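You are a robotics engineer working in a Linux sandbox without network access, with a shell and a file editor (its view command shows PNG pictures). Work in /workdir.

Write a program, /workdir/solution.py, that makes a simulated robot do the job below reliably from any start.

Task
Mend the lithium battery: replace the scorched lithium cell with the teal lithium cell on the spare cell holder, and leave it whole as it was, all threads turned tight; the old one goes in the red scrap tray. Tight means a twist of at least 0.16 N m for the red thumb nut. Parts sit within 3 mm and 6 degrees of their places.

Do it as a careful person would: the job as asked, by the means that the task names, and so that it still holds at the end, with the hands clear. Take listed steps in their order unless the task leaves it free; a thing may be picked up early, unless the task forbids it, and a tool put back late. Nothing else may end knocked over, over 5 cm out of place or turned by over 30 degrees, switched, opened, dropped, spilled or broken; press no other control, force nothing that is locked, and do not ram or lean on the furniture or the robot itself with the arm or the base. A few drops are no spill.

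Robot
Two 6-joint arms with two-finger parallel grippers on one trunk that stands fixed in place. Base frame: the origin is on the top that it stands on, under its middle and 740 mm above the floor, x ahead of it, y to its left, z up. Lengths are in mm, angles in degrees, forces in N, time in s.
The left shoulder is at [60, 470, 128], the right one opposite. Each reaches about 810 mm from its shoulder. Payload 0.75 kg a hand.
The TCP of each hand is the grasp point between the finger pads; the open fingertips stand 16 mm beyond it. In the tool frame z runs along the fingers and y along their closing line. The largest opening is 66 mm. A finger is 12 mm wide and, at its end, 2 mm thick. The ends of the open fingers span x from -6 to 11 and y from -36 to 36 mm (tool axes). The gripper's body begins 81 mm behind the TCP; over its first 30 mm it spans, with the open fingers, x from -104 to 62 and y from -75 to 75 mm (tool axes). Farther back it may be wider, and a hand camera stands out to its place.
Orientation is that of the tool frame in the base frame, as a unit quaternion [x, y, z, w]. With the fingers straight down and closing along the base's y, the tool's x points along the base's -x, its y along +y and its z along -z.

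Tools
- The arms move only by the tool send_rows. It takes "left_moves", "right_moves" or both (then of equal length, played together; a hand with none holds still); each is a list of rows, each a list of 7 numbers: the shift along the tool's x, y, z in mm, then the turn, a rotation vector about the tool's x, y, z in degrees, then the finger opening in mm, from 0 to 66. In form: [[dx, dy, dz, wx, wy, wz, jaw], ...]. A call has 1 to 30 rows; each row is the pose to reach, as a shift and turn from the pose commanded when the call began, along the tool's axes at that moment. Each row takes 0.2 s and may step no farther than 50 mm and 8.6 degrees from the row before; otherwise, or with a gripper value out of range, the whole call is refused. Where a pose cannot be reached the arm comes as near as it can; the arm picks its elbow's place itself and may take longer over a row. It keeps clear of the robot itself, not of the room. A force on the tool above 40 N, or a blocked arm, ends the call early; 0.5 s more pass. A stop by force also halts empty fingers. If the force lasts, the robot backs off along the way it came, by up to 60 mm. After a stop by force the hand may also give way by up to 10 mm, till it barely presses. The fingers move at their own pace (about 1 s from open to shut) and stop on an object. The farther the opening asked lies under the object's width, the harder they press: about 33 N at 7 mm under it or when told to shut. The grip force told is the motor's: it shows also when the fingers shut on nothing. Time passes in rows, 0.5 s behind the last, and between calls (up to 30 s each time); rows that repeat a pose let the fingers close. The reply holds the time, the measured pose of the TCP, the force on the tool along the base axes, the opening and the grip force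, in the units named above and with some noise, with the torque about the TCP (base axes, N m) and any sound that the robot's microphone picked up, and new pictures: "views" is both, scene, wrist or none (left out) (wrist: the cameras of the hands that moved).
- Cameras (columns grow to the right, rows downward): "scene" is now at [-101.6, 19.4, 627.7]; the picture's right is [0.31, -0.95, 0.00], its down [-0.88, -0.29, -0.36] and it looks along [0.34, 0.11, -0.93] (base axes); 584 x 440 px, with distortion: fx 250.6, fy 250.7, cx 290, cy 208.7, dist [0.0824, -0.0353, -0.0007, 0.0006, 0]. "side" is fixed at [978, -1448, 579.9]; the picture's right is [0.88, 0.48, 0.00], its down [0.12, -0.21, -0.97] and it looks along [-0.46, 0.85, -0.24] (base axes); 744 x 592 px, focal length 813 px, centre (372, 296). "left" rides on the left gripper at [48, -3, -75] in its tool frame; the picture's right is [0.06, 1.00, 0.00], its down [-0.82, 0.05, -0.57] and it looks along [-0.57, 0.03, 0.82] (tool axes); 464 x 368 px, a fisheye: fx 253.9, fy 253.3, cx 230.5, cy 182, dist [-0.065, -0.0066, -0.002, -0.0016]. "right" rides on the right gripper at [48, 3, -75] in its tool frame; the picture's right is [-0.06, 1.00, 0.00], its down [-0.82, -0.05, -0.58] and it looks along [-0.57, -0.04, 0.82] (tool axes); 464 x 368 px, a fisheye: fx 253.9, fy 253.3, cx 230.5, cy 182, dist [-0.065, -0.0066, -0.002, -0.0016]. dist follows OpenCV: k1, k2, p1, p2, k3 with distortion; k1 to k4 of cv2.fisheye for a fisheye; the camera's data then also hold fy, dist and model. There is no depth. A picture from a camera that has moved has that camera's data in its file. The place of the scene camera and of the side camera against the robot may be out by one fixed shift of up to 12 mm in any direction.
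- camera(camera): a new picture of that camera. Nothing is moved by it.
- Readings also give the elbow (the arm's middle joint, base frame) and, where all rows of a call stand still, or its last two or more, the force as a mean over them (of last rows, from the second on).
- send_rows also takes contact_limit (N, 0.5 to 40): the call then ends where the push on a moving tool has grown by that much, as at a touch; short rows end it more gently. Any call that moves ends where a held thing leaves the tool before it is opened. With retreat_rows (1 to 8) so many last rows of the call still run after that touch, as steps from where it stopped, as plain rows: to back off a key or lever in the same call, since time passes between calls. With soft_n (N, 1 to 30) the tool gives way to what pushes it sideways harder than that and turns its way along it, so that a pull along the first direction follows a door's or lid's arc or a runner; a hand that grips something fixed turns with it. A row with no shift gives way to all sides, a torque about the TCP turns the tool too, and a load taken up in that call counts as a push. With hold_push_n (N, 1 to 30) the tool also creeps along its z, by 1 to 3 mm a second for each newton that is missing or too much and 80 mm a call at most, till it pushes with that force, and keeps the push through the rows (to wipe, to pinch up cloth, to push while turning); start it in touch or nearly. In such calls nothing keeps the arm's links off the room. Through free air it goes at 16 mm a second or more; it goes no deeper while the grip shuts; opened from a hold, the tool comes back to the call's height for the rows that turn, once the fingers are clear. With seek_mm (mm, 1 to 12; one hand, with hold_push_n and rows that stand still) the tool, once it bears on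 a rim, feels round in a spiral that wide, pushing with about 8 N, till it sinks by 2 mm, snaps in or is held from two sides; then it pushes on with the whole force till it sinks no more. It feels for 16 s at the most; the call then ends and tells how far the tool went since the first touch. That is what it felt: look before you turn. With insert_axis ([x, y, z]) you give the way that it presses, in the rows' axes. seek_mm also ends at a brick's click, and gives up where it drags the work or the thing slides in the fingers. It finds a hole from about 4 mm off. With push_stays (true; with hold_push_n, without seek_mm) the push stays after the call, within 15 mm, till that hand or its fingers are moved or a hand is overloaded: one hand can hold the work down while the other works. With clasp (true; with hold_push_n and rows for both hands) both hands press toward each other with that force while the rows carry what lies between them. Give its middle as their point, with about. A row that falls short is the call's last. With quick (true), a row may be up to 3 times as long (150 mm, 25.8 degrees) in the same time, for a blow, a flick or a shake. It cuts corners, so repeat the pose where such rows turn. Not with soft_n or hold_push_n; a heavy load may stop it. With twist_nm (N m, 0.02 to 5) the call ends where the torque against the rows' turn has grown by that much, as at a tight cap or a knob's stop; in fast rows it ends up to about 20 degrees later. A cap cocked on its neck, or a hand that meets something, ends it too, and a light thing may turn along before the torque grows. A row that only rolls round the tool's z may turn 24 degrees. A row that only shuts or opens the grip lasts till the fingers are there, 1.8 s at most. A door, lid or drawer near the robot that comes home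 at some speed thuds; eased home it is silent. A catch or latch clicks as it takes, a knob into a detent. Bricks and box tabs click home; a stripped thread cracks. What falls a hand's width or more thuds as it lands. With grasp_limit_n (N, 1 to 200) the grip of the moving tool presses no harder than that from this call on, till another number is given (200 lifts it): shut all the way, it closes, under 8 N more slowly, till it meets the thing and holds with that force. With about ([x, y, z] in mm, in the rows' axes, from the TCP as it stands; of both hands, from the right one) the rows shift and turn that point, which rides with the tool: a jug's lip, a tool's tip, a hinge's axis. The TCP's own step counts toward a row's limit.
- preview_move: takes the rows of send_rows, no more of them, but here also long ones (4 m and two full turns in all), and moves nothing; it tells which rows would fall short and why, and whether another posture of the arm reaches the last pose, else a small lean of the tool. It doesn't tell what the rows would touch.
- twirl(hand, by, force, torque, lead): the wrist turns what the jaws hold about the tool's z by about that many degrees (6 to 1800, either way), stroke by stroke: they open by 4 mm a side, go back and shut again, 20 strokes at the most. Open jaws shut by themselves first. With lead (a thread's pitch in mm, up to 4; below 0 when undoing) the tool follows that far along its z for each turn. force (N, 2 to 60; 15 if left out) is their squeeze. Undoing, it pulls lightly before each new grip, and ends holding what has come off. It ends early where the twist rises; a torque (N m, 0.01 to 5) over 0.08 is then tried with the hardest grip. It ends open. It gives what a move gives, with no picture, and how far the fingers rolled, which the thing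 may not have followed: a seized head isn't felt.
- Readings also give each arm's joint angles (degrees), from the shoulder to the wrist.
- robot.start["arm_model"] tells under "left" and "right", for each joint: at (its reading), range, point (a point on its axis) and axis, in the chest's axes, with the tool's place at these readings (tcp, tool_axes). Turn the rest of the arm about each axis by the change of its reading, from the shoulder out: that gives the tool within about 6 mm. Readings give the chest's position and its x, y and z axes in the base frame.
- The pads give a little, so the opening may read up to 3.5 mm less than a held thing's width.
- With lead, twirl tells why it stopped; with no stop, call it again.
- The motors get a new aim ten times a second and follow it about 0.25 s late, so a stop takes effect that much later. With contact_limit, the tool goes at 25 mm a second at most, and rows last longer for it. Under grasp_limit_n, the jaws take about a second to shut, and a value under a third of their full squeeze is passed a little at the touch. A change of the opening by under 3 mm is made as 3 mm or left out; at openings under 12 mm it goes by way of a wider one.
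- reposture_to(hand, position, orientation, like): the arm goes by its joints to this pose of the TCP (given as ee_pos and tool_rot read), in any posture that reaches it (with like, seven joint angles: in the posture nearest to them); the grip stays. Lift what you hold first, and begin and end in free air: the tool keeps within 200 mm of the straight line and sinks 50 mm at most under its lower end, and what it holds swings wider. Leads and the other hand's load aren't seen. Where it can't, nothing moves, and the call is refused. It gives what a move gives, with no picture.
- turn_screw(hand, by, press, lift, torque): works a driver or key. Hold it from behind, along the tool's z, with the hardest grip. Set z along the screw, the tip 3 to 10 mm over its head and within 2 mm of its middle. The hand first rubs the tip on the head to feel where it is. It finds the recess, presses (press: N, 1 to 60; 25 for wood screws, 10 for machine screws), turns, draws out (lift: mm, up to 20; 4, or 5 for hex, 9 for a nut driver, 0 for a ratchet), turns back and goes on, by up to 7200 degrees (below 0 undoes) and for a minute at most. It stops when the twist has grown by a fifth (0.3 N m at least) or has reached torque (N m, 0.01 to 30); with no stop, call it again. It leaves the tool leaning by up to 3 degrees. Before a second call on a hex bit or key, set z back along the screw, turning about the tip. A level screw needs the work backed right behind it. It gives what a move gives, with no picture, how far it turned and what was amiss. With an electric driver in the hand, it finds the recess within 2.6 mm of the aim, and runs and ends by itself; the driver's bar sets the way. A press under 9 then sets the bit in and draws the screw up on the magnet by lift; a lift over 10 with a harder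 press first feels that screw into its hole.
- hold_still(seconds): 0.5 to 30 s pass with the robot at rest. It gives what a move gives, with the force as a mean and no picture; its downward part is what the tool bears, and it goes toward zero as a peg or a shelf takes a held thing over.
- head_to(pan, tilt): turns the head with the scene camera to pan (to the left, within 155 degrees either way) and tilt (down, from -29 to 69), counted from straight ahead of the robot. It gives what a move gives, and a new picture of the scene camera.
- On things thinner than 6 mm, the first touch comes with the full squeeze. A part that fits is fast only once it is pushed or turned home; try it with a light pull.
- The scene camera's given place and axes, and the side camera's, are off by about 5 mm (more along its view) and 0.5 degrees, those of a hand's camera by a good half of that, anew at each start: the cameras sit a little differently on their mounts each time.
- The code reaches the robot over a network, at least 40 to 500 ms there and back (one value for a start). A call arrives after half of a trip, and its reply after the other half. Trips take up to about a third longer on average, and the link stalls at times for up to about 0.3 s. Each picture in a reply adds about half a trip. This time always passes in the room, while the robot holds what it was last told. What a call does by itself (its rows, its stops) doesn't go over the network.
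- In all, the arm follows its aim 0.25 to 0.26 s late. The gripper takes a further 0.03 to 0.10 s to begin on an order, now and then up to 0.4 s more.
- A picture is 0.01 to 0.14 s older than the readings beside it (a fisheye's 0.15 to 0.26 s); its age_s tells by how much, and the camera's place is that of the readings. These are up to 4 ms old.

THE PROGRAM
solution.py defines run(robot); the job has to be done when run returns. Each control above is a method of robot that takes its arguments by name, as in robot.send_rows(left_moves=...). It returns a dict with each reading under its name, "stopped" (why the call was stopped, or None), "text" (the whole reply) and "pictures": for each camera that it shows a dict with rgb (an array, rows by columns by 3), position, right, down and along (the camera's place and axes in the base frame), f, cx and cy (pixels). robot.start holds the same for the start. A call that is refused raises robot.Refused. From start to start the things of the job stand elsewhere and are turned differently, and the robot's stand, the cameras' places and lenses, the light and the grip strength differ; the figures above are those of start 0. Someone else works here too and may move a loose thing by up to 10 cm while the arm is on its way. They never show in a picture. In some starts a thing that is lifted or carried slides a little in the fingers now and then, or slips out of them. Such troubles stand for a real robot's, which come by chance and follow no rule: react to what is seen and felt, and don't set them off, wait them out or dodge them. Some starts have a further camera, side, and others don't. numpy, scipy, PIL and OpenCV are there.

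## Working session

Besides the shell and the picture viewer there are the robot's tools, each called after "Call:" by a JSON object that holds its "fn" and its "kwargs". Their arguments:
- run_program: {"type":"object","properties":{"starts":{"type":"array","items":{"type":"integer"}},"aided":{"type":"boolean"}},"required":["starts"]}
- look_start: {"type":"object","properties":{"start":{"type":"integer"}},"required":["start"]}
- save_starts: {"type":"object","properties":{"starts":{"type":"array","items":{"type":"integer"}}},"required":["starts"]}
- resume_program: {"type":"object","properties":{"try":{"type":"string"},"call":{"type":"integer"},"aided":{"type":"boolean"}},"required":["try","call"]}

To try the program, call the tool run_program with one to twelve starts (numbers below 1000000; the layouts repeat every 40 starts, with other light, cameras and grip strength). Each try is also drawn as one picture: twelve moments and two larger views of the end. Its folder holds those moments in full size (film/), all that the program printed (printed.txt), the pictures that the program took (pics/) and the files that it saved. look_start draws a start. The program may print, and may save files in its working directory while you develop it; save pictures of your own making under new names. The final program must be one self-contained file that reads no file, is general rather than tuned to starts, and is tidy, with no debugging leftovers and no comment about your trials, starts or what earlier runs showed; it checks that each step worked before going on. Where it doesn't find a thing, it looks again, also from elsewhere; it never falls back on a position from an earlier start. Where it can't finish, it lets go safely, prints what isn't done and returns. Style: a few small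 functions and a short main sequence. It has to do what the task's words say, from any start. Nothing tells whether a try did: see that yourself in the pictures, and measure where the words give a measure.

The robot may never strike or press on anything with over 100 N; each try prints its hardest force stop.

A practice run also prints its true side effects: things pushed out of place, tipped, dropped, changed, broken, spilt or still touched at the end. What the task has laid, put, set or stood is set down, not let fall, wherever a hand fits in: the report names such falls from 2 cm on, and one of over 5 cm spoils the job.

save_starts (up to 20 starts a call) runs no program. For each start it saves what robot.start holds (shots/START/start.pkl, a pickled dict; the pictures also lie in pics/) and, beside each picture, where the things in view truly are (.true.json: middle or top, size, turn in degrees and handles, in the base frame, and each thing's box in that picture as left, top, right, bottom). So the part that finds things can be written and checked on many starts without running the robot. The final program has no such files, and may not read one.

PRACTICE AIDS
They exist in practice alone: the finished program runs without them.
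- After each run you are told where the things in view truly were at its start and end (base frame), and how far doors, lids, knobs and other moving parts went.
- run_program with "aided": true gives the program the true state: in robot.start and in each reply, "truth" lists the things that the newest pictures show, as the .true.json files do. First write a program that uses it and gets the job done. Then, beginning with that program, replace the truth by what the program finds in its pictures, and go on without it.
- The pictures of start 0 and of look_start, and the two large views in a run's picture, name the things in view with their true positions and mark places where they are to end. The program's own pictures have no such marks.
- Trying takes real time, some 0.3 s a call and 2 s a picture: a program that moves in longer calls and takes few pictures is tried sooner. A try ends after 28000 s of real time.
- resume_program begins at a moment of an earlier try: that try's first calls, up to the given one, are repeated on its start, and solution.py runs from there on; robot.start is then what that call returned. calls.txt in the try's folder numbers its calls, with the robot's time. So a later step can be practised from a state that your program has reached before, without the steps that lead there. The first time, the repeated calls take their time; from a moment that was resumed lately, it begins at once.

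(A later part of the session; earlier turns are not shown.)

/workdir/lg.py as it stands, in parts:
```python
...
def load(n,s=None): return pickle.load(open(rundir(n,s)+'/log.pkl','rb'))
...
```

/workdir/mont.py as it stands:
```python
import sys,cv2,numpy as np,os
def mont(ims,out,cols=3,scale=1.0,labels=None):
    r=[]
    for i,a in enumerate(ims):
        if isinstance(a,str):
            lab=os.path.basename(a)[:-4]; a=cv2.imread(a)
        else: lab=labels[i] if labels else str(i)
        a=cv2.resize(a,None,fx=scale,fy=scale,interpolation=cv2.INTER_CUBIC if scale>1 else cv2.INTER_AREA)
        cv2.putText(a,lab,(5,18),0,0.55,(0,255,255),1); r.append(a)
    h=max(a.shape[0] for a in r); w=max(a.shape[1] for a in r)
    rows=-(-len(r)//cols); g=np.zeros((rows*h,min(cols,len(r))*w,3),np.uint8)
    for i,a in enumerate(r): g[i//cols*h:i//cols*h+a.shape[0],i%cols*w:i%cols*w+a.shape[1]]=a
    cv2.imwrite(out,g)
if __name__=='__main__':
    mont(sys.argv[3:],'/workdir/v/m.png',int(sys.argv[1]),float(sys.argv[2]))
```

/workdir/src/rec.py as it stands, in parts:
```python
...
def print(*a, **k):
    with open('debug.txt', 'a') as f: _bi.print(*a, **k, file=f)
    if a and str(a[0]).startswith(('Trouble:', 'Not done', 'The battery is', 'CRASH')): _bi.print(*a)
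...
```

```bash
cd /workdir; cat ctx.sh; ./ctx.sh 54 1019 14 12 1; cat tr.py; grep -c "gate" runs/054_start*/debug.txt; grep -h "lean\|STOP" runs/054_start*/debug.txt | grep -v twist | cut -c1-120 | sort | uniq -c | sort -rn | head
```

```text
#!/bin/bash
# ctx.sh RUN START [before] [after] [count]
f=$(printf "runs/%03d_start%s/debug.txt" $1 $2)
grep -n -m ${5:-1} -B${3:-10} -A${4:-6} "^Trouble" $f | cut -c1-200
101-   gate 73 [-0.2 -0.4] [-0.7 -0.  -0.3] at 66.9 
102-   gate 24 [ 0.2 -0.2] [-0.3 -0.7 -0. ] at 17.5 
103-   gate 16 [-0.3 -0.7] [-0.1  0.1 -0.1] at 9.0 
104-   hold spare cell [ 0.  -0.   0.5  0.  -0.2  0. ] z 53.5 0.62 16.6 px 0.5 
105-   sight spare cell 6 battery [-0.1 -0.4  0.  -0. ] 0.79
106-   seat spare cell [-0.1 -0.   0.1  0.1  0.2 -0. ] 0.75 
107-== 9 fit the spacer call 248 t=588
108-   sight spacer 25 spacer [-0.3  0.8  0.5  0.1] 1.00
109-   sight spacer 5 spacer [-4.9  7.6 -0.7 -0.1] 0.74
110-   hold spacer [-0.4 -0.2  0.2  0.   0.9 -0.1] z 17.9 0.70 29.2 px 2.2 
111-   sight battery 25 battery [ 0.6 -4.3 -0.   0.9] 0.80
112-   sight battery 6 battery [ 0.1 -0.1 -0.   0. ] 0.77
113-   hold spacer [ 0.   0.1  0.1  0.2  0.2 -0.1] z 17.8 0.62 29.2 px 0.7 
114-   gate 104 [-0.3  0.3] [0.8 0.2 0.1] at 95.5 
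115:Trouble: the left hand does not get to [130.  52.  94.]
116-   at call 277 t=638
117-   spot spacer left [-56 216   0] 100 16.0 6.9
118-   hold spacer [  1.5   0.2  -0.    0.4 -11.1  -0.4] z 18.0 0.60 29.2 px 20.0 
119-   sight spacer 8 spacer [ 0.5  0.6 -1.5  0.4] 0.75
120-   sight spacer 25 spacer [-3.8 21.6  1.  -0.2] 1.00
121-   sight spacer 5 spacer [-0.1 -0.8 -0.8  0.2] 1.00
122-   hold spacer [-0.6 -1.1 -0.2 -0.2  0.5 -0.2] z 20.1 0.91 29.2 px 4.4 
123-   sight battery 25 battery [ 0.  -0.1 -0.  -0.1] 0.82
124-   sight battery 6 battery [ 0.1 -0.1 -0.   0.1] 0.76
125-   hold spacer [ 0.1 -0.1  0.1  0.   0.   0. ] z 20.0 0.94 29.2 px 0.4 
126-   gate 104 [-0.4 -0.2] [-0.   0.1  0.2] at 94.8 
127-   gate 72 [-0.  -0.4] [-0.2 -0.4  0. ] at 63.7 
import sys
from lg import *
n,s,a,b=map(int,sys.argv[1:5]); keys=sys.argv[5].split(',')
log,notes=load(n,s)
for i in range(a,b):
    nm,k,r=log[i]
    side='left' if 'left_moves' in k else 'right'
    rows=k.get(side+'_moves',[])
    t=[x for x in r.get('truth',[]) if any(q in x['name'] for q in keys) and 'centre' in x]
    print(i,nm[:4],side[0],len(rows),np.array(rows[-1]).round().astype(int) if rows else '', 't%.0f'%r['time'],r[side+'_ee_pos'],r[side+'_width'],'F',np.round(r[side+'_wrist_force']).astype(int),(r['stopped'] or '')[:50],[(x['name'].split()[-1],np.array(x['centre']).astype(int).tolist(),x['yaw'],x['tilt']) for x in t], 'thud' if 'thud' in r['text'] else '')
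runs/054_start1012/debug.txt:14
runs/054_start1013/debug.txt:11
runs/054_start1014/debug.txt:11
runs/054_start1015/debug.txt:11
runs/054_start1016/debug.txt:12
runs/054_start1017/debug.txt:18
runs/054_start1018/debug.txt:13
runs/054_start1019/debug.txt:13
runs/054_start1020/debug.txt:16
runs/054_start1021/debug.txt:13
runs/054_start1022/debug.txt:11
runs/054_start1023/debug.txt:11
      3    STOP stopped in row 25 (left hand): the torque grew by the amount asked; the commanded pose is now the measured one [
      2    STOP stopped in row 6 (right hand): the torque grew by the amount asked; the commanded pose is now the measured one [
      2    STOP stopped in row 6 (left hand): the torque grew by the amount asked; the commanded pose is now the measured one []
      2    STOP stopped in row 23 (right hand): the torque grew by the amount asked; the commanded pose is now the measured one 
      1    STOP stopped in row 9 (left hand): the torque grew by the amount asked; the commanded pose is now the measured one []
      1    STOP stopped in row 8 (right hand): the torque grew by the amount asked; the commanded pose is now the measured one [
      1    STOP stopped in row 7 (right hand): the torque grew by the amount asked; the commanded pose is now the measured one [
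      1    STOP stopped in row 7 (left hand): the torque grew by the amount asked; the commanded pose is now the measured one []
      1    STOP stopped in row 5 (left hand): the torque grew by the amount asked; the commanded pose is now the measured one []
      1    STOP stopped in row 25 (right hand): the torque grew by the amount asked; the commanded pose is now the measured one 
```

Call:
{"fn": "run_program", "kwargs": {"starts": [1024,1025,1026,1027,1028,1029,1030,1031,1032,1033,1034,1035]}}

```text
start 1024: the program ran to its end; ended at 1284 s after 477 calls; force stops 0; side effects: none; picture: runs/055_start1024/film.png
truly, at the start (base frame, mm): battery base middle [135.0, -34.0, 52.0], turned 104.0 degrees; teal lithium cell middle [143.0, -64.0, 41.0], turned 104.0 degrees; teal lithium cell middle [137.0, -44.0, 41.0], turned 104.0 degrees; teal lithium cell middle [-43.0, 237.0, 33.0], turned -120.0 degrees; teal lithium cell middle [127.0, -3.0, 41.0], turned 104.0 degrees; grey battery hood middle [135.0, -34.0, 78.0], turned 104.0 degrees; red thumb nut middle [150.0, -92.0, 102.0], turned 104.0 degrees; red thumb nut middle [120.0, 24.0, 102.0], turned 104.0 degrees; scorched lithium cell middle [132.0, -24.0, 41.0], turned 104.0 degrees; red scrap tray top [0.0, -165.0, 4.0], turned 82.0 degrees
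truly, at the end (base frame, mm): battery base middle [135.0, -35.0, 52.0], turned 101.0 degrees; teal lithium cell middle [141.0, -66.0, 41.0], turned 101.0 degrees; teal lithium cell middle [137.0, -46.0, 41.0], turned 101.0 degrees; teal lithium cell middle [133.0, -25.0, 41.0], turned -122.0 degrees; teal lithium cell middle [128.0, -5.0, 41.0], turned 101.0 degrees; grey battery hood middle [134.0, -35.0, 78.0], turned 101.0 degrees; red thumb nut middle [147.0, -94.0, 102.0], turned 127.0 degrees; red thumb nut middle [123.0, 23.0, 102.0], turned 77.0 degrees; scorched lithium cell middle [-8.0, -164.0, 13.0], turned 98.0 degrees; red scrap tray top [0.0, -165.0, 4.0], turned 82.0 degrees; spare cell holder middle [-6.0, 308.0, 11.0], turned 87.0 degrees
The battery is mended.

start 1025: the program ran to its end; ended at 1100 s after 476 calls; force stops 0; side effects: none; picture: runs/055_start1025/film.png
truly, at the start (base frame, mm): battery base middle [192.0, -96.0, 52.0], turned -41.0 degrees; teal lithium cell middle [168.0, -76.0, 41.0], turned -41.0 degrees; teal lithium cell middle [184.0, -90.0, 41.0], turned -41.0 degrees; teal lithium cell middle [206.0, -249.0, 37.0], turned -85.0 degrees; teal lithium cell middle [216.0, -117.0, 41.0], turned -41.0 degrees; grey battery hood middle [192.0, -96.0, 78.0], turned -41.0 degrees; red thumb nut middle [147.0, -57.0, 102.0], turned -41.0 degrees; red thumb nut middle [237.0, -136.0, 102.0], turned -41.0 degrees; scorched lithium cell middle [200.0, -103.0, 41.0], turned -41.0 degrees; red scrap tray top [224.0, 193.0, 4.0], turned -84.0 degrees; battery leaflet middle [419.0, -77.0, 133.0], turned -87.0 degrees; red scrap tray middle [224.0, 193.0, 14.0], turned -84.0 degrees; spare cell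 holder middle [206.0, -249.0, 11.0], turned -85.0 degrees; yellow polishing cloth middle [373.0, 310.0, 18.0], its own corners [[447.0, 290.0, 1.0], [462.0, 374.0, 7.0], [289.0, 287.0, 1.0], [364.0, 184.0, 1.0]], 29% lying open
truly, at the end (base frame, mm): battery base middle [188.0, -103.0, 52.0], turned -45.0 degrees; teal lithium cell middle [166.0, -81.0, 41.0], turned -45.0 degrees; teal lithium cell middle [181.0, -96.0, 41.0], turned -45.0 degrees; teal lithium cell middle [195.0, -111.0, 41.0], turned -10.0 degrees; teal lithium cell middle [211.0, -125.0, 41.0], turned -45.0 degrees; orange cell spacer middle [188.0, -104.0, 70.0], turned -45.0 degrees; grey battery hood middle [187.0, -103.0, 78.0], turned -45.0 degrees; red thumb nut middle [145.0, -61.0, 102.0], turned -150.0 degrees; red thumb nut middle [231.0, -145.0, 102.0], turned 16.0 degrees; scorched lithium cell middle [231.0, 199.0, 13.0], turned 144.0 degrees; red scrap tray top [224.0, 193.0, 4.0], turned -84.0 degrees; spare cell holder middle [206.0, -249.0, 11.0], turned -85.0 degrees; yellow polishing cloth middle [373.0, 310.0, 18.0], its own corners [[447.0, 290.0, 1.0], [462.0, 374.0, 7.0], [289.0, 287.0, 1.0], [364.0, 184.0, 1.0]], 29% lying open; red scrap tray middle [224.0, 193.0, 14.0], turned -84.0 degrees; battery leaflet middle [419.0, -77.0, 133.0], turned -87.0 degrees
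The battery is mended.

start 1026: the program ran to its end; ended at 1151 s after 530 calls; force stops 0; side effects: none; picture: runs/055_start1026/film.png
truly, at the start (base frame, mm): battery base middle [293.0, -73.0, 52.0], turned -125.0 degrees; teal lithium cell middle [311.0, -47.0, 41.0], turned -125.0 degrees; teal lithium cell middle [299.0, -64.0, 41.0], turned -125.0 degrees; teal lithium cell middle [268.0, -245.0, 37.0], turned -88.0 degrees; teal lithium cell middle [275.0, -99.0, 41.0], turned -125.0 degrees; grey battery hood middle [293.0, -73.0, 78.0], turned -125.0 degrees; red thumb nut middle [328.0, -24.0, 102.0], turned -125.0 degrees; red thumb nut middle [259.0, -122.0, 102.0], turned -125.0 degrees; scorched lithium cell middle [287.0, -81.0, 41.0], turned -125.0 degrees; red scrap tray top [277.0, 186.0, 4.0], turned -94.0 degrees; battery leaflet middle [499.0, -144.0, 133.0], turned -88.0 degrees; spare cell holder middle [268.0, -245.0, 11.0], turned -88.0 degrees; red scrap tray middle [277.0, 186.0, 14.0], turned -94.0 degrees; yellow polishing cloth middle [423.0, 310.0, 18.0], its own corners [[497.0, 290.0, 1.0], [512.0, 374.0, 7.0], [339.0, 288.0, 1.0], [414.0, 185.0, 1.0]], 29% lying open
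truly, at the end (base frame, mm): battery base middle [285.0, -81.0, 52.0], turned -127.0 degrees; teal lithium cell middle [304.0, -55.0, 41.0], turned -125.0 degrees; teal lithium cell middle [291.0, -73.0, 41.0], turned -124.0 degrees; teal lithium cell middle [279.0, -90.0, 41.0], turned -81.0 degrees; teal lithium cell middle [266.0, -106.0, 41.0], turned -127.0 degrees; orange cell spacer middle [286.0, -81.0, 70.0], turned -126.0 degrees; grey battery hood middle [286.0, -81.0, 78.0], turned -127.0 degrees; red thumb nut middle [321.0, -33.0, 102.0], turned 135.0 degrees; red thumb nut middle [250.0, -129.0, 102.0], turned -46.0 degrees; scorched lithium cell middle [280.0, 187.0, 13.0], turned 146.0 degrees; red scrap tray top [277.0, 186.0, 4.0], turned -94.0 degrees; spare cell holder middle [268.0, -245.0, 11.0], turned -87.0 degrees; yellow polishing cloth middle [423.0, 310.0, 18.0], its own corners [[497.0, 290.0, 1.0], [512.0, 374.0, 7.0], [339.0, 288.0, 1.0], [414.0, 185.0, 1.0]], 29% lying open; red scrap tray middle [277.0, 186.0, 14.0], turned -94.0 degrees; battery leaflet middle [499.0, -144.0, 133.0], turned -88.0 degrees
The battery is mended.

start 1027: the program ran to its end; ended at 1173 s after 492 calls; force stops 0; side effects: none; picture: runs/055_start1027/film.png
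truly, at the start (base frame, mm): battery base middle [159.0, 13.0, 52.0], turned -118.0 degrees; teal lithium cell middle [174.0, 41.0, 41.0], turned -118.0 degrees; teal lithium cell middle [164.0, 22.0, 41.0], turned -118.0 degrees; teal lithium cell middle [202.0, -209.0, 37.0], turned -94.0 degrees; teal lithium cell middle [144.0, -15.0, 41.0], turned -118.0 degrees; grey battery hood middle [159.0, 13.0, 78.0], turned -118.0 degrees; red thumb nut middle [187.0, 66.0, 102.0], turned -118.0 degrees; red thumb nut middle [131.0, -40.0, 102.0], turned -118.0 degrees; scorched lithium cell middle [154.0, 4.0, 41.0], turned -118.0 degrees; red scrap tray top [195.0, 320.0, 4.0], turned -89.0 degrees; yellow polishing cloth middle [373.0, 410.0, 18.0], its own corners [[447.0, 390.0, 1.0], [462.0, 474.0, 7.0], [289.0, 387.0, 1.0], [364.0, 284.0, 1.0]], 29% lying open; red scrap tray middle [195.0, 320.0, 14.0], turned -89.0 degrees; spare cell holder middle [202.0, -209.0, 11.0], turned -94.0 degrees; battery leaflet middle [357.0, -77.0, 133.0], turned -92.0 degrees
truly, at the end (base frame, mm): battery base middle [157.0, 13.0, 52.0], turned -115.0 degrees; teal lithium cell middle [170.0, 41.0, 41.0], turned -114.0 degrees; teal lithium cell middle [161.0, 22.0, 41.0], turned -115.0 degrees; teal lithium cell middle [152.0, 3.0, 41.0], turned -119.0 degrees; teal lithium cell middle [144.0, -16.0, 41.0], turned -114.0 degrees; grey battery hood middle [158.0, 12.0, 77.0], turned -115.0 degrees; red thumb nut middle [182.0, 67.0, 102.0], turned 72.0 degrees; red thumb nut middle [132.0, -42.0, 102.0], turned -141.0 degrees; scorched lithium cell middle [209.0, 319.0, 13.0], turned -13.0 degrees; red scrap tray top [195.0, 320.0, 4.0], turned -89.0 degrees; red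 scrap tray middle [195.0, 320.0, 14.0], turned -89.0 degrees; yellow polishing cloth middle [373.0, 410.0, 18.0], its own corners [[447.0, 390.0, 1.0], [462.0, 474.0, 7.0], [289.0, 387.0, 1.0], [364.0, 284.0, 1.0]], 29% lying open; spare cell holder middle [202.0, -209.0, 11.0], turned -94.0 degrees; battery leaflet middle [357.0, -77.0, 133.0], turned -92.0 degrees
The battery is mended.

start 1028: the program ran to its end; ended at 15 s after 10 calls; force stops 2, the hardest at 40 N; side effects: none; picture: runs/055_start1028/film.png
truly, at the start (base frame, mm): battery base middle [159.0, -72.0, 52.0], turned -31.0 degrees; teal lithium cell middle [132.0, -56.0, 41.0], turned -31.0 degrees; teal lithium cell middle [150.0, -67.0, 41.0], turned -31.0 degrees; teal lithium cell middle [207.0, -249.0, 33.0], turned 144.0 degrees; teal lithium cell middle [186.0, -89.0, 41.0], turned -31.0 degrees; grey battery hood middle [159.0, -72.0, 78.0], turned -31.0 degrees; red thumb nut middle [108.0, -41.0, 102.0], turned -31.0 degrees; red thumb nut middle [210.0, -103.0, 102.0], turned -31.0 degrees; scorched lithium cell middle [168.0, -78.0, 41.0], turned -31.0 degrees; red scrap tray top [265.0, 213.0, 4.0], turned -96.0 degrees; battery leaflet middle [413.0, -95.0, 133.0], turned -84.0 degrees; spare cell holder middle [250.0, -220.0, 11.0], turned -90.0 degrees; red scrap tray middle [265.0, 213.0, 14.0], turned -96.0 degrees; yellow polishing cloth middle [423.0, 360.0, 18.0], its own corners [[497.0, 340.0, 1.0], [512.0, 424.0, 7.0], [339.0, 337.0, 1.0], [414.0, 234.0, 1.0]], 29% lying open
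truly, at the end (base frame, mm): battery base middle [159.0, -72.0, 52.0], turned -31.0 degrees; teal lithium cell middle [132.0, -56.0, 41.0], turned -31.0 degrees; teal lithium cell middle [150.0, -67.0, 41.0], turned -31.0 degrees; teal lithium cell middle [207.0, -249.0, 33.0], turned 144.0 degrees; teal lithium cell middle [186.0, -89.0, 41.0], turned -31.0 degrees; grey battery hood middle [159.0, -72.0, 78.0], turned -31.0 degrees; red thumb nut middle [108.0, -41.0, 102.0], turned -31.0 degrees; red thumb nut middle [210.0, -103.0, 102.0], turned -31.0 degrees; scorched lithium cell middle [168.0, -78.0, 41.0], turned -31.0 degrees; red scrap tray top [265.0, 213.0, 4.0], turned -96.0 degrees; battery leaflet middle [413.0, -95.0, 133.0], turned -84.0 degrees; spare cell holder middle [250.0, -220.0, 11.0], turned -90.0 degrees; red scrap tray middle [265.0, 213.0, 14.0], turned -96.0 degrees; yellow polishing cloth middle [423.0, 360.0, 18.0], its own corners [[497.0, 340.0, 1.0], [512.0, 424.0, 7.0], [339.0, 337.0, 1.0], [414.0, 234.0, 1.0]], 29% lying open
Trouble: the left hand does not get to [235. 373. 330.]
Trouble: the left hand does not get to [235. 373. 330.]
Trouble: the left hand does not get to [235. 373. 330.]
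Trouble: the left hand does not get to [235. 373. 330.]
Trouble: the left hand does not get to [235. 373. 330.]
Trouble: the left hand does not get to [235. 373. 330.]
Trouble: the left hand does not get to [235. 373. 330.]
Trouble: the left hand does not get to [235. 373. 330.]
Trouble: the left hand does not get to [235. 373. 330.]
Trouble: the left hand does not get to [235. 373. 330.]
Not done: find the things, take off the nut, take off the nut, take off the hood, take off the board, take off the spacer, find the scorched cell, put it into the tray, fit the spare cell, fit the spacer, fit the board, fit the hood, fasten the nut, fasten the nut

start 1029: the program ran to its end; ended at 1305 s after 503 calls; force stops 0; side effects: none; picture: runs/055_start1029/film.png
truly, at the start (base frame, mm): battery base middle [125.0, 47.0, 52.0], turned -111.0 degrees; teal lithium cell middle [287.0, -243.0, 37.0], turned -109.0 degrees; grey battery hood middle [125.0, 47.0, 78.0], turned -111.0 degrees; red thumb nut middle [147.0, 103.0, 102.0], turned -111.0 degrees; red thumb nut middle [104.0, -9.0, 102.0], turned -111.0 degrees; red scrap tray top [242.0, 297.0, 4.0], turned -88.0 degrees; yellow polishing cloth middle [423.0, 360.0, 18.0], its own corners [[497.0, 340.0, 1.0], [512.0, 424.0, 7.0], [339.0, 337.0, 1.0], [414.0, 234.0, 1.0]], 29% lying open; red scrap tray middle [242.0, 297.0, 14.0], turned -88.0 degrees; spare cell holder middle [287.0, -243.0, 11.0], turned -109.0 degrees; battery leaflet middle [499.0, 2.0, 133.0], turned -88.0 degrees
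truly, at the end (base frame, mm): battery base middle [126.0, 48.0, 52.0], turned -114.0 degrees; teal lithium cell middle [139.0, 76.0, 41.0], turned -114.0 degrees; teal lithium cell middle [131.0, 57.0, 41.0], turned -114.0 degrees; teal lithium cell middle [122.0, 38.0, 41.0], turned -86.0 degrees; teal lithium cell middle [113.0, 19.0, 41.0], turned -114.0 degrees; grey battery hood middle [127.0, 47.0, 78.0], turned -114.0 degrees; red thumb nut middle [151.0, 102.0, 102.0], turned -168.0 degrees; red thumb nut middle [102.0, -7.0, 102.0], turned -47.0 degrees; scorched lithium cell middle [252.0, 307.0, 13.0], turned 3.0 degrees; red scrap tray top [242.0, 297.0, 4.0], turned -88.0 degrees; red scrap tray middle [242.0, 297.0, 14.0], turned -88.0 degrees; spare cell holder middle [286.0, -244.0, 11.0], turned -110.0 degrees; yellow polishing cloth middle [423.0, 360.0, 18.0], its own corners [[497.0, 340.0, 1.0], [512.0, 424.0, 7.0], [339.0, 337.0, 1.0], [414.0, 234.0, 1.0]], 29% lying open
The battery is mended.

start 1030: the program ran to its end; ended at 1298 s after 496 calls; force stops 0; side effects: none; picture: runs/055_start1030/film.png
truly, at the start (base frame, mm): battery base middle [133.0, 182.0, 52.0], turned 45.0 degrees; teal lithium cell middle [111.0, 160.0, 41.0], turned 45.0 degrees; teal lithium cell middle [126.0, 175.0, 41.0], turned 45.0 degrees; teal lithium cell middle [-3.0, 256.0, 37.0], turned 91.0 degrees; teal lithium cell middle [156.0, 204.0, 41.0], turned 45.0 degrees; grey battery hood middle [133.0, 182.0, 78.0], turned 45.0 degrees; red thumb nut middle [91.0, 140.0, 102.0], turned 45.0 degrees; red thumb nut middle [176.0, 225.0, 102.0], turned 45.0 degrees; scorched lithium cell middle [141.0, 190.0, 41.0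], turned 45.0 degrees; red scrap tray top [8.0, -267.0, 4.0], turned 84.0 degrees; spare cell holder middle [-3.0, 256.0, 11.0], turned 91.0 degrees
truly, at the end (base frame, mm): battery base middle [131.0, 191.0, 52.0], turned 46.0 degrees; teal lithium cell middle [109.0, 168.0, 41.0], turned 46.0 degrees; teal lithium cell middle [123.0, 183.0, 41.0], turned 46.0 degrees; teal lithium cell middle [138.0, 198.0, 41.0], turned 48.0 degrees; teal lithium cell middle [152.0, 213.0, 41.0], turned 46.0 degrees; grey battery hood middle [131.0, 190.0, 78.0], turned 46.0 degrees; red thumb nut middle [89.0, 147.0, 102.0], turned -78.0 degrees; red thumb nut middle [172.0, 234.0, 102.0], turned -60.0 degrees; scorched lithium cell middle [5.0, -270.0, 13.0], turned 157.0 degrees; red scrap tray top [8.0, -267.0, 4.0], turned 84.0 degrees; red scrap tray middle [8.0, -267.0, 14.0], turned 84.0 degrees; spare cell holder middle [-3.0, 256.0, 11.0], turned 91.0 degrees
The battery is mended.

start 1031: the program ran to its end; ended at 707 s after 303 calls; force stops 0; side effects: bp spacer is still touched; picture: runs/055_start1031/film.png
truly, at the start (base frame, mm): battery base middle [154.0, 49.0, 52.0], turned -34.0 degrees; teal lithium cell middle [128.0, 67.0, 41.0], turned -34.0 degrees; teal lithium cell middle [146.0, 55.0, 41.0], turned -34.0 degrees; teal lithium cell middle [261.0, -171.0, 33.0], turned 118.0 degrees; teal lithium cell middle [180.0, 31.0, 41.0], turned -34.0 degrees; grey battery hood middle [154.0, 49.0, 78.0], turned -34.0 degrees; red thumb nut middle [105.0, 83.0, 102.0], turned -34.0 degrees; red thumb nut middle [204.0, 15.0, 102.0], turned -34.0 degrees; scorched lithium cell middle [163.0, 43.0, 41.0], turned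 -34.0 degrees; red scrap tray top [241.0, 231.0, 4.0], turned -77.0 degrees; spare cell holder middle [282.0, -255.0, 11.0], turned -82.0 degrees; red scrap tray middle [241.0, 231.0, 14.0], turned -77.0 degrees; yellow polishing cloth middle [423.0, 360.0, 18.0], its own corners [[497.0, 340.0, 1.0], [512.0, 424.0, 7.0], [339.0, 337.0, 1.0], [414.0, 234.0, 1.0]], 29% lying open; battery leaflet middle [454.0, 10.0, 133.0], turned -91.0 degrees
truly, at the end (base frame, mm): battery base middle [155.0, 49.0, 52.0], turned -34.0 degrees; teal lithium cell middle [129.0, 67.0, 41.0], turned -34.0 degrees; teal lithium cell middle [146.0, 55.0, 41.0], turned -34.0 degrees; teal lithium cell middle [163.0, 43.0, 41.0], turned 2.0 degrees; teal lithium cell middle [181.0, 31.0, 41.0], turned -34.0 degrees; orange cell spacer middle [229.0, 370.0, 321.0], turned -20.0 degrees; blue contact board middle [240.0, 108.0, 9.0], turned -20.0 degrees; grey battery hood middle [142.0, -83.0, 18.0], turned -60.0 degrees; red thumb nut middle [142.0, 207.0, 7.0], turned -64.0 degrees; red thumb nut middle [59.0, 204.0, 7.0], turned 126.0 degrees; scorched lithium cell middle [246.0, 238.0, 13.0], turned 15.0 degrees; red scrap tray top [241.0, 231.0, 4.0], turned -77.0 degrees; spare cell holder middle [282.0, -255.0, 11.0], turned -82.0 degrees; red scrap tray middle [241.0, 231.0, 14.0], turned -77.0 degrees; yellow polishing cloth middle [423.0, 360.0, 18.0], its own corners [[497.0, 340.0, 1.0], [512.0, 424.0, 7.0], [339.0, 337.0, 1.0], [414.0, 234.0, 1.0]], 29% lying open
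Trouble: the spacer is not where it was
Trouble: the spacer has to be taken again with the hand upright
Trouble: the left arm cannot reach [  7. 209.  23.]
Trouble: there is no room to put the spacer down
Trouble: there is no room to put the spacer down
Trouble: there is no room to put the spacer down
Trouble: there is no room to put the spacer down
Trouble: there is no room to put the spacer down
Trouble: there is no room to put the spacer down
Trouble: there is no room to put the spacer down
Not done: fit the spacer, fit the board, fit the hood, fasten the nut, fasten the nut

start 1032: the program ran to its end; ended at 1166 s after 490 calls; force stops 0; side effects: none; picture: runs/055_start1032/film.png
truly, at the start (base frame, mm): battery base middle [187.0, -12.0, 52.0], turned -113.0 degrees; teal lithium cell middle [199.0, 17.0, 41.0], turned -113.0 degrees; teal lithium cell middle [191.0, -2.0, 41.0], turned -113.0 degrees; teal lithium cell middle [213.0, -193.0, 37.0], turned -79.0 degrees; teal lithium cell middle [174.0, -41.0, 41.0], turned -113.0 degrees; grey battery hood middle [187.0, -12.0, 78.0], turned -113.0 degrees; red thumb nut middle [210.0, 43.0, 102.0], turned -113.0 degrees; red thumb nut middle [163.0, -67.0, 102.0], turned -113.0 degrees; scorched lithium cell middle [183.0, -22.0, 41.0], turned -113.0 degrees; red scrap tray top [201.0, 320.0, 4.0], turned -89.0 degrees; battery leaflet middle [371.0, 13.0, 133.0], turned -89.0 degrees; spare cell holder middle [213.0, -193.0, 11.0], turned -79.0 degrees; red scrap tray middle [201.0, 320.0, 14.0], turned -89.0 degrees; yellow polishing cloth middle [373.0, 410.0, 18.0], its own corners [[447.0, 390.0, 1.0], [462.0, 474.0, 7.0], [289.0, 388.0, 1.0], [364.0, 285.0,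 1.0]], 29% lying open
truly, at the end (base frame, mm): battery base middle [181.0, -13.0, 52.0], turned -110.0 degrees; teal lithium cell middle [192.0, 16.0, 41.0], turned -110.0 degrees; teal lithium cell middle [185.0, -3.0, 41.0], turned -110.0 degrees; teal lithium cell middle [178.0, -23.0, 41.0], turned 172.0 degrees; teal lithium cell middle [170.0, -43.0, 41.0], turned -110.0 degrees; grey battery hood middle [181.0, -12.0, 78.0], turned -110.0 degrees; red thumb nut middle [202.0, 43.0, 102.0], turned -144.0 degrees; red thumb nut middle [160.0, -70.0, 102.0], turned -121.0 degrees; scorched lithium cell middle [197.0, 325.0, 13.0], turned 166.0 degrees; red scrap tray top [201.0, 321.0, 4.0], turned -89.0 degrees; red scrap tray middle [201.0, 321.0, 14.0], turned -89.0 degrees; yellow polishing cloth middle [373.0, 410.0, 18.0], its own corners [[447.0, 390.0, 1.0], [462.0, 474.0, 7.0], [289.0, 388.0, 1.0], [364.0, 285.0, 1.0]], 29% lying open; spare cell holder middle [213.0, -193.0, 11.0], turned -79.0 degrees
Trouble: the board is not where it was
The battery is mended.

start 1033: the program ran to its end; ended at 1159 s after 484 calls; force stops 0; side effects: none; picture: runs/055_start1033/film.png
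truly, at the start (base frame, mm): battery base middle [181.0, 62.0, 52.0], turned -146.0 degrees; teal lithium cell middle [207.0, 80.0, 41.0], turned -146.0 degrees; teal lithium cell middle [190.0, 68.0, 41.0], turned -146.0 degrees; teal lithium cell middle [271.0, -170.0, 33.0], turned -136.0 degrees; teal lithium cell middle [155.0, 45.0, 41.0], turned -146.0 degrees; grey battery hood middle [181.0, 62.0, 78.0], turned -146.0 degrees; red thumb nut middle [231.0, 96.0, 102.0], turned -146.0 degrees; red thumb nut middle [131.0, 29.0, 102.0], turned -146.0 degrees; scorched lithium cell middle [173.0, 56.0, 41.0], turned -146.0 degrees; red scrap tray top [261.0, 232.0, 4.0], turned -103.0 degrees; yellow polishing cloth middle [423.0, 360.0, 18.0], its own corners [[497.0, 340.0, 1.0], [512.0, 424.0, 7.0], [339.0, 337.0, 1.0], [414.0, 234.0, 1.0]], 29% lying open; spare cell holder middle [283.0, -237.0, 11.0], turned -82.0 degrees; red scrap tray middle [261.0, 232.0, 14.0], turned -103.0 degrees; battery leaflet middle [473.0, 14.0, 133.0], turned -93.0 degrees
truly, at the end (base frame, mm): battery base middle [179.0, 68.0, 52.0], turned -147.0 degrees; teal lithium cell middle [206.0, 85.0, 41.0], turned -147.0 degrees; teal lithium cell middle [188.0, 73.0, 41.0], turned -147.0 degrees; teal lithium cell middle [171.0, 62.0, 41.0], turned -173.0 degrees; teal lithium cell middle [153.0, 51.0, 41.0], turned -147.0 degrees; grey battery hood middle [179.0, 68.0, 78.0], turned -147.0 degrees; red thumb nut middle [230.0, 100.0, 102.0], turned 79.0 degrees; red thumb nut middle [129.0, 35.0, 102.0], turned 134.0 degrees; scorched lithium cell middle [265.0, 191.0, 13.0], turned -75.0 degrees; red scrap tray top [260.0, 232.0, 4.0], turned -103.0 degrees;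 red scrap tray middle [260.0, 232.0, 14.0], turned -103.0 degrees; spare cell holder middle [283.0, -237.0, 11.0], turned -82.0 degrees; yellow polishing cloth middle [423.0, 360.0, 18.0], its own corners [[497.0, 340.0, 1.0], [512.0, 424.0, 7.0], [339.0, 337.0, 1.0], [414.0, 234.0, 1.0]], 29% lying open
Trouble: the nut is not where it was
The battery is mended.

start 1034: the program ran to its end; ended at 1228 s after 454 calls; force stops 0; side effects: none; picture: runs/055_start1034/film.png
truly, at the start (base frame, mm): battery base middle [204.0, 27.0, 52.0], turned -124.0 degrees; teal lithium cell middle [222.0, 53.0, 41.0], turned -124.0 degrees; teal lithium cell middle [210.0, 36.0, 41.0], turned -124.0 degrees; teal lithium cell middle [163.0, -270.0, 33.0], turned 41.0 degrees; teal lithium cell middle [186.0, 1.0, 41.0], turned -124.0 degrees; grey battery hood middle [204.0, 27.0, 78.0], turned -124.0 degrees; red thumb nut middle [238.0, 77.0, 102.0], turned -124.0 degrees; red thumb nut middle [170.0, -22.0, 102.0], turned -124.0 degrees; scorched lithium cell middle [198.0, 19.0, 41.0], turned -124.0 degrees; red scrap tray top [194.0, 254.0, 4.0], turned -93.0 degrees; battery leaflet middle [458.0, -58.0, 133.0], turned -90.0 degrees; red scrap tray middle [194.0, 254.0, 14.0], turned -93.0 degrees; spare cell holder middle [238.0, -248.0, 11.0], turned -72.0 degrees; yellow polishing cloth middle [373.0, 310.0, 18.0], its own corners [[447.0, 290.0, 1.0], [462.0, 374.0, 7.0], [289.0, 288.0, 1.0], [364.0, 185.0, 1.0]], 29% lying open
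truly, at the end (base frame, mm): battery base middle [200.0, 30.0, 52.0], turned -121.0 degrees; teal lithium cell middle [217.0, 57.0, 41.0], turned -121.0 degrees; teal lithium cell middle [206.0, 39.0, 41.0], turned -121.0 degrees; teal lithium cell middle [195.0, 21.0, 41.0], turned 30.0 degrees; teal lithium cell middle [184.0, 3.0, 41.0], turned -121.0 degrees; grey battery hood middle [201.0, 31.0, 78.0], turned -121.0 degrees; red thumb nut middle [231.0, 81.0, 102.0], turned 165.0 degrees; red thumb nut middle [169.0, -21.0, 102.0], turned -137.0 degrees; scorched lithium cell middle [193.0, 261.0, 13.0], turned 146.0 degrees; red scrap tray top [194.0, 254.0, 4.0], turned -93.0 degrees; spare cell holder middle [238.0, -248.0, 11.0], turned -72.0 degrees; red scrap tray middle [194.0, 254.0, 14.0], turned -93.0 degrees; yellow polishing cloth middle [373.0, 310.0, 18.0], its own corners [[447.0, 290.0, 1.0], [462.0, 374.0, 7.0], [289.0, 288.0, 1.0], [364.0, 185.0, 1.0]], 29% lying open
The battery is mended.

start 1035: the program ran to its end; ended at 1078 s after 477 calls; force stops 0; side effects: none; picture: runs/055_start1035/film.png
truly, at the start (base frame, mm): battery base middle [255.0, -25.0, 52.0], turned -92.0 degrees; teal lithium cell middle [256.0, 6.0, 41.0], turned -92.0 degrees; teal lithium cell middle [256.0, -15.0, 41.0], turned -92.0 degrees; teal lithium cell middle [283.0, -173.0, 33.0], turned -148.0 degrees; teal lithium cell middle [254.0, -57.0, 41.0], turned -92.0 degrees; grey battery hood middle [255.0, -25.0, 78.0], turned -92.0 degrees; red thumb nut middle [257.0, 35.0, 102.0], turned -92.0 degrees; red thumb nut middle [254.0, -85.0, 102.0], turned -92.0 degrees; scorched lithium cell middle [255.0, -36.0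, 41.0], turned -92.0 degrees; red scrap tray top [276.0, 221.0, 4.0], turned -87.0 degrees; battery leaflet middle [469.0, -114.0, 133.0], turned -99.0 degrees; red scrap tray middle [276.0, 221.0, 14.0], turned -87.0 degrees; spare cell holder middle [254.0, -244.0, 11.0], turned -121.0 degrees; yellow polishing cloth middle [423.0, 360.0, 18.0], its own corners [[497.0, 340.0, 1.0], [512.0, 424.0, 7.0], [339.0, 338.0, 1.0], [414.0, 235.0, 1.0]], 29% lying open
truly, at the end (base frame, mm): battery base middle [255.0, -22.0, 52.0], turned -93.0 degrees; teal lithium cell middle [257.0, 10.0, 41.0], turned -93.0 degrees; teal lithium cell middle [256.0, -11.0, 41.0], turned -93.0 degrees; teal lithium cell middle [255.0, -32.0, 41.0], turned -139.0 degrees; teal lithium cell middle [254.0, -53.0, 41.0], turned -93.0 degrees; grey battery hood middle [256.0, -21.0, 78.0], turned -92.0 degrees; red thumb nut middle [258.0, 38.0, 102.0], turned -119.0 degrees; red thumb nut middle [253.0, -82.0, 102.0], turned 176.0 degrees; scorched lithium cell middle [281.0, 225.0, 13.0], turned -25.0 degrees; red scrap tray top [277.0, 221.0, 4.0], turned -87.0 degrees; spare cell holder middle [254.0, -244.0, 11.0], turned -121.0 degrees; red scrap tray middle [277.0, 221.0, 14.0], turned -87.0 degrees; yellow polishing cloth middle [423.0, 360.0, 18.0], its own corners [[497.0, 340.0, 1.0], [512.0, 424.0, 7.0], [339.0, 338.0, 1.0], [414.0, 235.0, 1.0]], 29% lying open; battery leaflet middle [469.0, -114.0, 133.0], turned -99.0 degrees
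The battery is mended.
```

```bash
cd /workdir; cat runs/055_start1028/debug.txt | cut -c1-250 | head -30; python3 - <<'EOF'
from lg import *
log,notes=load(55,1028)
for i,(n,k,r) in enumerate(log[:5]):
    print(i,n,len(k.get('left_moves',[])),k.get('left_moves',[[0]])[-1]); print(r['text'][:1500] if 'text' in r else {a:b for a,b in r.items() if a.startswith('left')})
EOF
```

```text
   STOP stopped in row 5 (left hand): the force on the tool passed its limit at 40 N (the readings are from after the stop); the []
Trouble: the left hand does not get to [235. 373. 330.]
   at call 1 t=2
   STOP None ['left hand out of reach, approached as far as the arm can: row 1 (row 1: joint 3, 5 at its end (1 is at the shoulder); short by 5.0 mm and 0.0 degrees)']
Trouble: the left hand does not get to [235. 373. 330.]
   at call 2 t=3
   STOP None ['left hand out of reach, approached as far as the arm can: row 2 (row 2: joint 3, 5 at its end (1 is at the shoulder); short by 27.0 mm and 1.0 degrees)']
Trouble: the left hand does not get to [235. 373. 330.]
   at call 3 t=4
   STOP None ['left hand out of reach, approached as far as the arm can: row 2 (row 2: joint 3, 5 at its end (1 is at the shoulder); short by 27.0 mm and 1.0 degrees)']
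Trouble: the left hand does not get to [235. 373. 330.]
   at call 4 t=6
   STOP None ['left hand out of reach, approached as far as the arm can: row 2 (row 2: joint 3, 5 at its end (1 is at the shoulder); short by 28.0 mm and 1.0 degrees)']
Trouble: the left hand does not get to [235. 373. 330.]
   at call 5 t=7
   STOP None ['left hand out of reach, approached as far as the arm can: row 2 (row 2: joint 3, 5 at its end (1 is at the shoulder); short by 26.0 mm and 1.0 degrees)']
Trouble: the left hand does not get to [235. 373. 330.]
   at call 6 t=9
   STOP None ['left hand out of reach, approached as far as the arm can: row 2 (row 2: joint 3, 5 at its end (1 is at the shoulder); short by 27.0 mm and 1.0 degrees)']
Trouble: the left hand does not get to [235. 373. 330.]
   at call 7 t=10
   STOP None ['left hand out of reach, approached as far as the arm can: row 2 (row 2: joint 3, 5 at its end (1 is at the shoulder); short by 28.0 mm and 1.0 degrees)']
Trouble: the left hand does not get to [235. 373. 330.]
   at call 8 t=11
   STOP stopped in row 3 (left hand): the force on the tool passed its limit at 40 N (the readings are from after the stop); the ['left hand out of reach, approached as far as the arm can: row 2 (row 2: joint 3, 5 at its end (1 is at the shoulder); s
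Trouble: the left hand does not get to [235. 373. 330.]
   at call 9 t=13
   STOP None ['left hand out of reach, approached as far as the arm can: row 2 (row 2: joint 3, 5 at its end (1 is at the shoulder); short by 28.0 mm and 1.0 degrees)']
Trouble: the left hand does not get to [235. 373. 330.]
   at call 10 t=14
0 start 0 [0]
time: 0.0
left_ee_pos: [352.3, 41.5, 236.3]
left_tool_rot: [0.0, 1.0, 0.007, -0.004]
left_wrist_force: [0.4, 0.3, -1.1]
left_moment: [0.31, 0.21, 0.0]
left_width: 66.1
left_grip_force: 0.1
left_joint angles: [55.7, 48.6, 0.0, 10.5, -0.1, 121.8, 55.7]
left_elbow: [209.0, 251.9, 281.9]
right_ee_pos: [348.8, -231.8, 240.6]
right_tool_rot: [0.0, 1.0, -0.003, -0.002]
right_wrist_force: [0.9, 0.0, -1.1]
right_moment: [-0.04, 0.03, 0.01]
right_width: 66.1
right_grip_force: 0.0
right_joint angles: [39.5, 3.3, 0.0, 83.6, 0.0, 93.6, 39.5]
right_elbow: [119.1, -421.0, 424.0]
chest position: [-0.1, -0.0, 127.9]
chest axes: [[1.0, 0.0, 0.0], [0.0, 1.0, 0.0], [0.0, 0.0, 1.0]]
head pan, tilt: [-1.2, 64.0]
1 send_rows 16 [117.78682789959757, 332.981981662674, -88.67442311052378, 0.656639402152125, -0.5081993651475211, 20.029061518461752, 66.0]
time: 1.8
left_ee_pos: [358.0, 54.3, 253.1]
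left_tool_rot: [0.018, 1.0, -0.003, 0.004]
left_wrist_force: [-1.3, 2.9, -2.3]
left_moment: [0.04, 0.14, -0.11]
left_width: 66.1
left_grip_force: 0.1
left_joint angles: [54.4, 50.2, 0.0, 3.3, -0.2, 126.0, 52.3]
left_elbow: [216.0, 251.8, 274.2]
right_ee_pos: [349.3, -232.3, 240.7]
right_tool_rot: [0.0, 1.0, -0.004, -0.002]
right_wrist_force: [-2.0, -2.4, -2.4]
right_moment: [0.13, -0.03, 0.0]
right_width: 66.1
right_grip_force: 0.1
right_joint angles: [39.6, 3.3, 0.0, 83.6, -0.3, 93.6, 39.5]
right_elbow: [119.1, -421.0, 424.0]
left joints allow a turn about the tool's z of: [220.0, -120.0]
chest position: [-0.1, -0.0, 127.9]
chest axes: [[1.0, 0.0, 0.0], [0.0, 1.0, 0.0], [0.0, 0.0, 1.0]]
head pan, tilt: [-1.2, 64.0]
stops so far: 1, the hardest at 40 N
stopped in row 5 (left hand): the force on the tool passed its limit at 40 N (the readings are from after the stop); the commanded pose is now the measured one
2 send_rows 16 [133.5449256642662, 313.97782814722706, -79.85420068115363, -0.25751038916681823, 0.5260261633096716, 17.983072091640164, 66.0]
time: 3.0
left_ee_pos: [357.7, 53.9, 253.1]
left_tool_rot: [0.018, 1.0, -0.003, 0.004]
left_wrist_force: [-3.3, 5.4, -2.8]
left_moment: [0.29, 0.32, -0.06]
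left_width: 66.1
left_grip_force: 0.0
left_joint angles: [54.5, 50.2, 0.0, 3.3, -0.2, 126.0, 52.3]
left_elbow: [216.0, 251.0, 274.0]
left hand out of reach, approached as far as the arm can: row 1 (row 1: joint 3, 5 at its end (1 is at the shoulder); short by 5.0 mm and 0.0 degrees)
right_ee_pos: [349.6, -232.0, 240.9]
right_tool_rot: [0.0, 1.0, -0.004, -0.002]
right_wrist_force: [-2.2, -2.5, -2.0]
right_moment: [0.15, -0.04, 0.02]
right_width: 66.1
right_grip_force: 0.2
right_joint angles: [39.6, 3.3, 0.0, 83.6, -0.3, 93.6, 39.5]
right_elbow: [119.1, -421.0, 424.0]
left joints allow a turn about the tool's z of: [220.0, -120.0]
chest position: [-0.1, -0.0, 127.9]
chest axes: [[1.0, 0.0, 0.0], [0.0, 1.0, 0.0], [0.0, 0.0, 1.0]]
head pan, tilt: [-1.2, 64.0]
stops so far: 1, the hardest at 40 N
3 send_rows 16 [133.34619957914708, 314.28740885707174, -80.08423537504345, -0.2793596644803802, 0.5633505160558091, 17.958014414930187, 66.0]
time: 4.3
left_ee_pos: [358.9, 52.5, 247.2]
left_tool_rot: [0.017, 1.0, 0.003, 0.001]
left_wrist_force: [-5.5, 7.5, -3.6]
left_moment: [0.27, 0.32, -0.02]
left_width: 66.1
left_grip_force: 0.0
left_joint angles: [54.5, 50.0, 0.0, 5.1, -0.3, 125.1, 52.4]
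left_elbow: [216.0, 252.1, 275.0]
left hand out of reach, approached as far as the arm can: row 2 (row 2: joint 3, 5 at its end (1 is at the shoulder); short by 27.0 mm and 1.0 degrees)
right_ee_pos: [349.6, -231.9, 241.0]
right_tool_rot: [0.0, 1.0, -0.004, -0.001]
right_wrist_force: [-2.1, -2.3, -2.2]
right_moment: [0.13, -0.02, 0.0]
right_width: 66.1
right_grip_force: 0.1
right_joint angles: [39.6, 3.3, 0.0, 83.5, -0.3, 93.6, 39.5]
right_elbow: [119.1, -421.0, 424.0]
left joints allow a turn about the tool's z of: [220.0, -120.0]
chest position: [-0.1, -0.0, 127.9]
chest axes: [[1.0, 0.0, 0.0], [0.0, 1.0, 0.0], [0.0, 0.0, 1.0]]
head pan, tilt: [-1.2, 64.0]
stops so far: 1, the hardest at 40 N
4 send_rows 16 [134.3788435653692, 316.8473770623418, -81.58507286722684, 0.30032718066781333, 0.0956010061251513, 18.087522157205367, 66.0]
time: 5.8
left_ee_pos: [359.3, 53.9, 249.3]
left_tool_rot: [0.017, 1.0, 0.0, 0.002]
left_wrist_force: [5.5, -8.9, 6.3]
left_moment: [-0.24, -0.27, 0.04]
left_width: 66.1
left_grip_force: 0.1
left_joint angles: [54.3, 50.2, 0.0, 4.1, -0.1, 125.6, 52.2]
left_elbow: [217.0, 252.0, 273.9]
left hand out of reach, approached as far as the arm can: row 2 (row 2: joint 3, 5 at its end (1 is at the shoulder); short by 27.0 mm and 1.0 degrees)
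right_ee_pos: [349.7, -231.9, 241.1]
right_tool_rot: [0.0, 1.0, -0.004, -0.001]
right_wrist_force: [-1.6, -2.0, -1.5]
right_moment: [0.12, -0.03, 0.02]
right_width: 66.1
right_grip_force: 0.1
right_joint angles: [39.6, 3.3, 0.0, 83.5, -0.3, 93.6, 39.5]
right_elbow: [119.1, -421.0, 424.0]
left joints allow a turn about the tool's z of: [220.0, -120.0]
chest position: [-0.1, -0.0, 127.9]
chest axes: [[1.0, 0.0, 0.0], [0.0, 1.0, 0.0], [0.0, 0.0, 1.0]]
head pan, tilt: [-1.2, 64.0]
stops so far: 1, the hardest at 40 N
```

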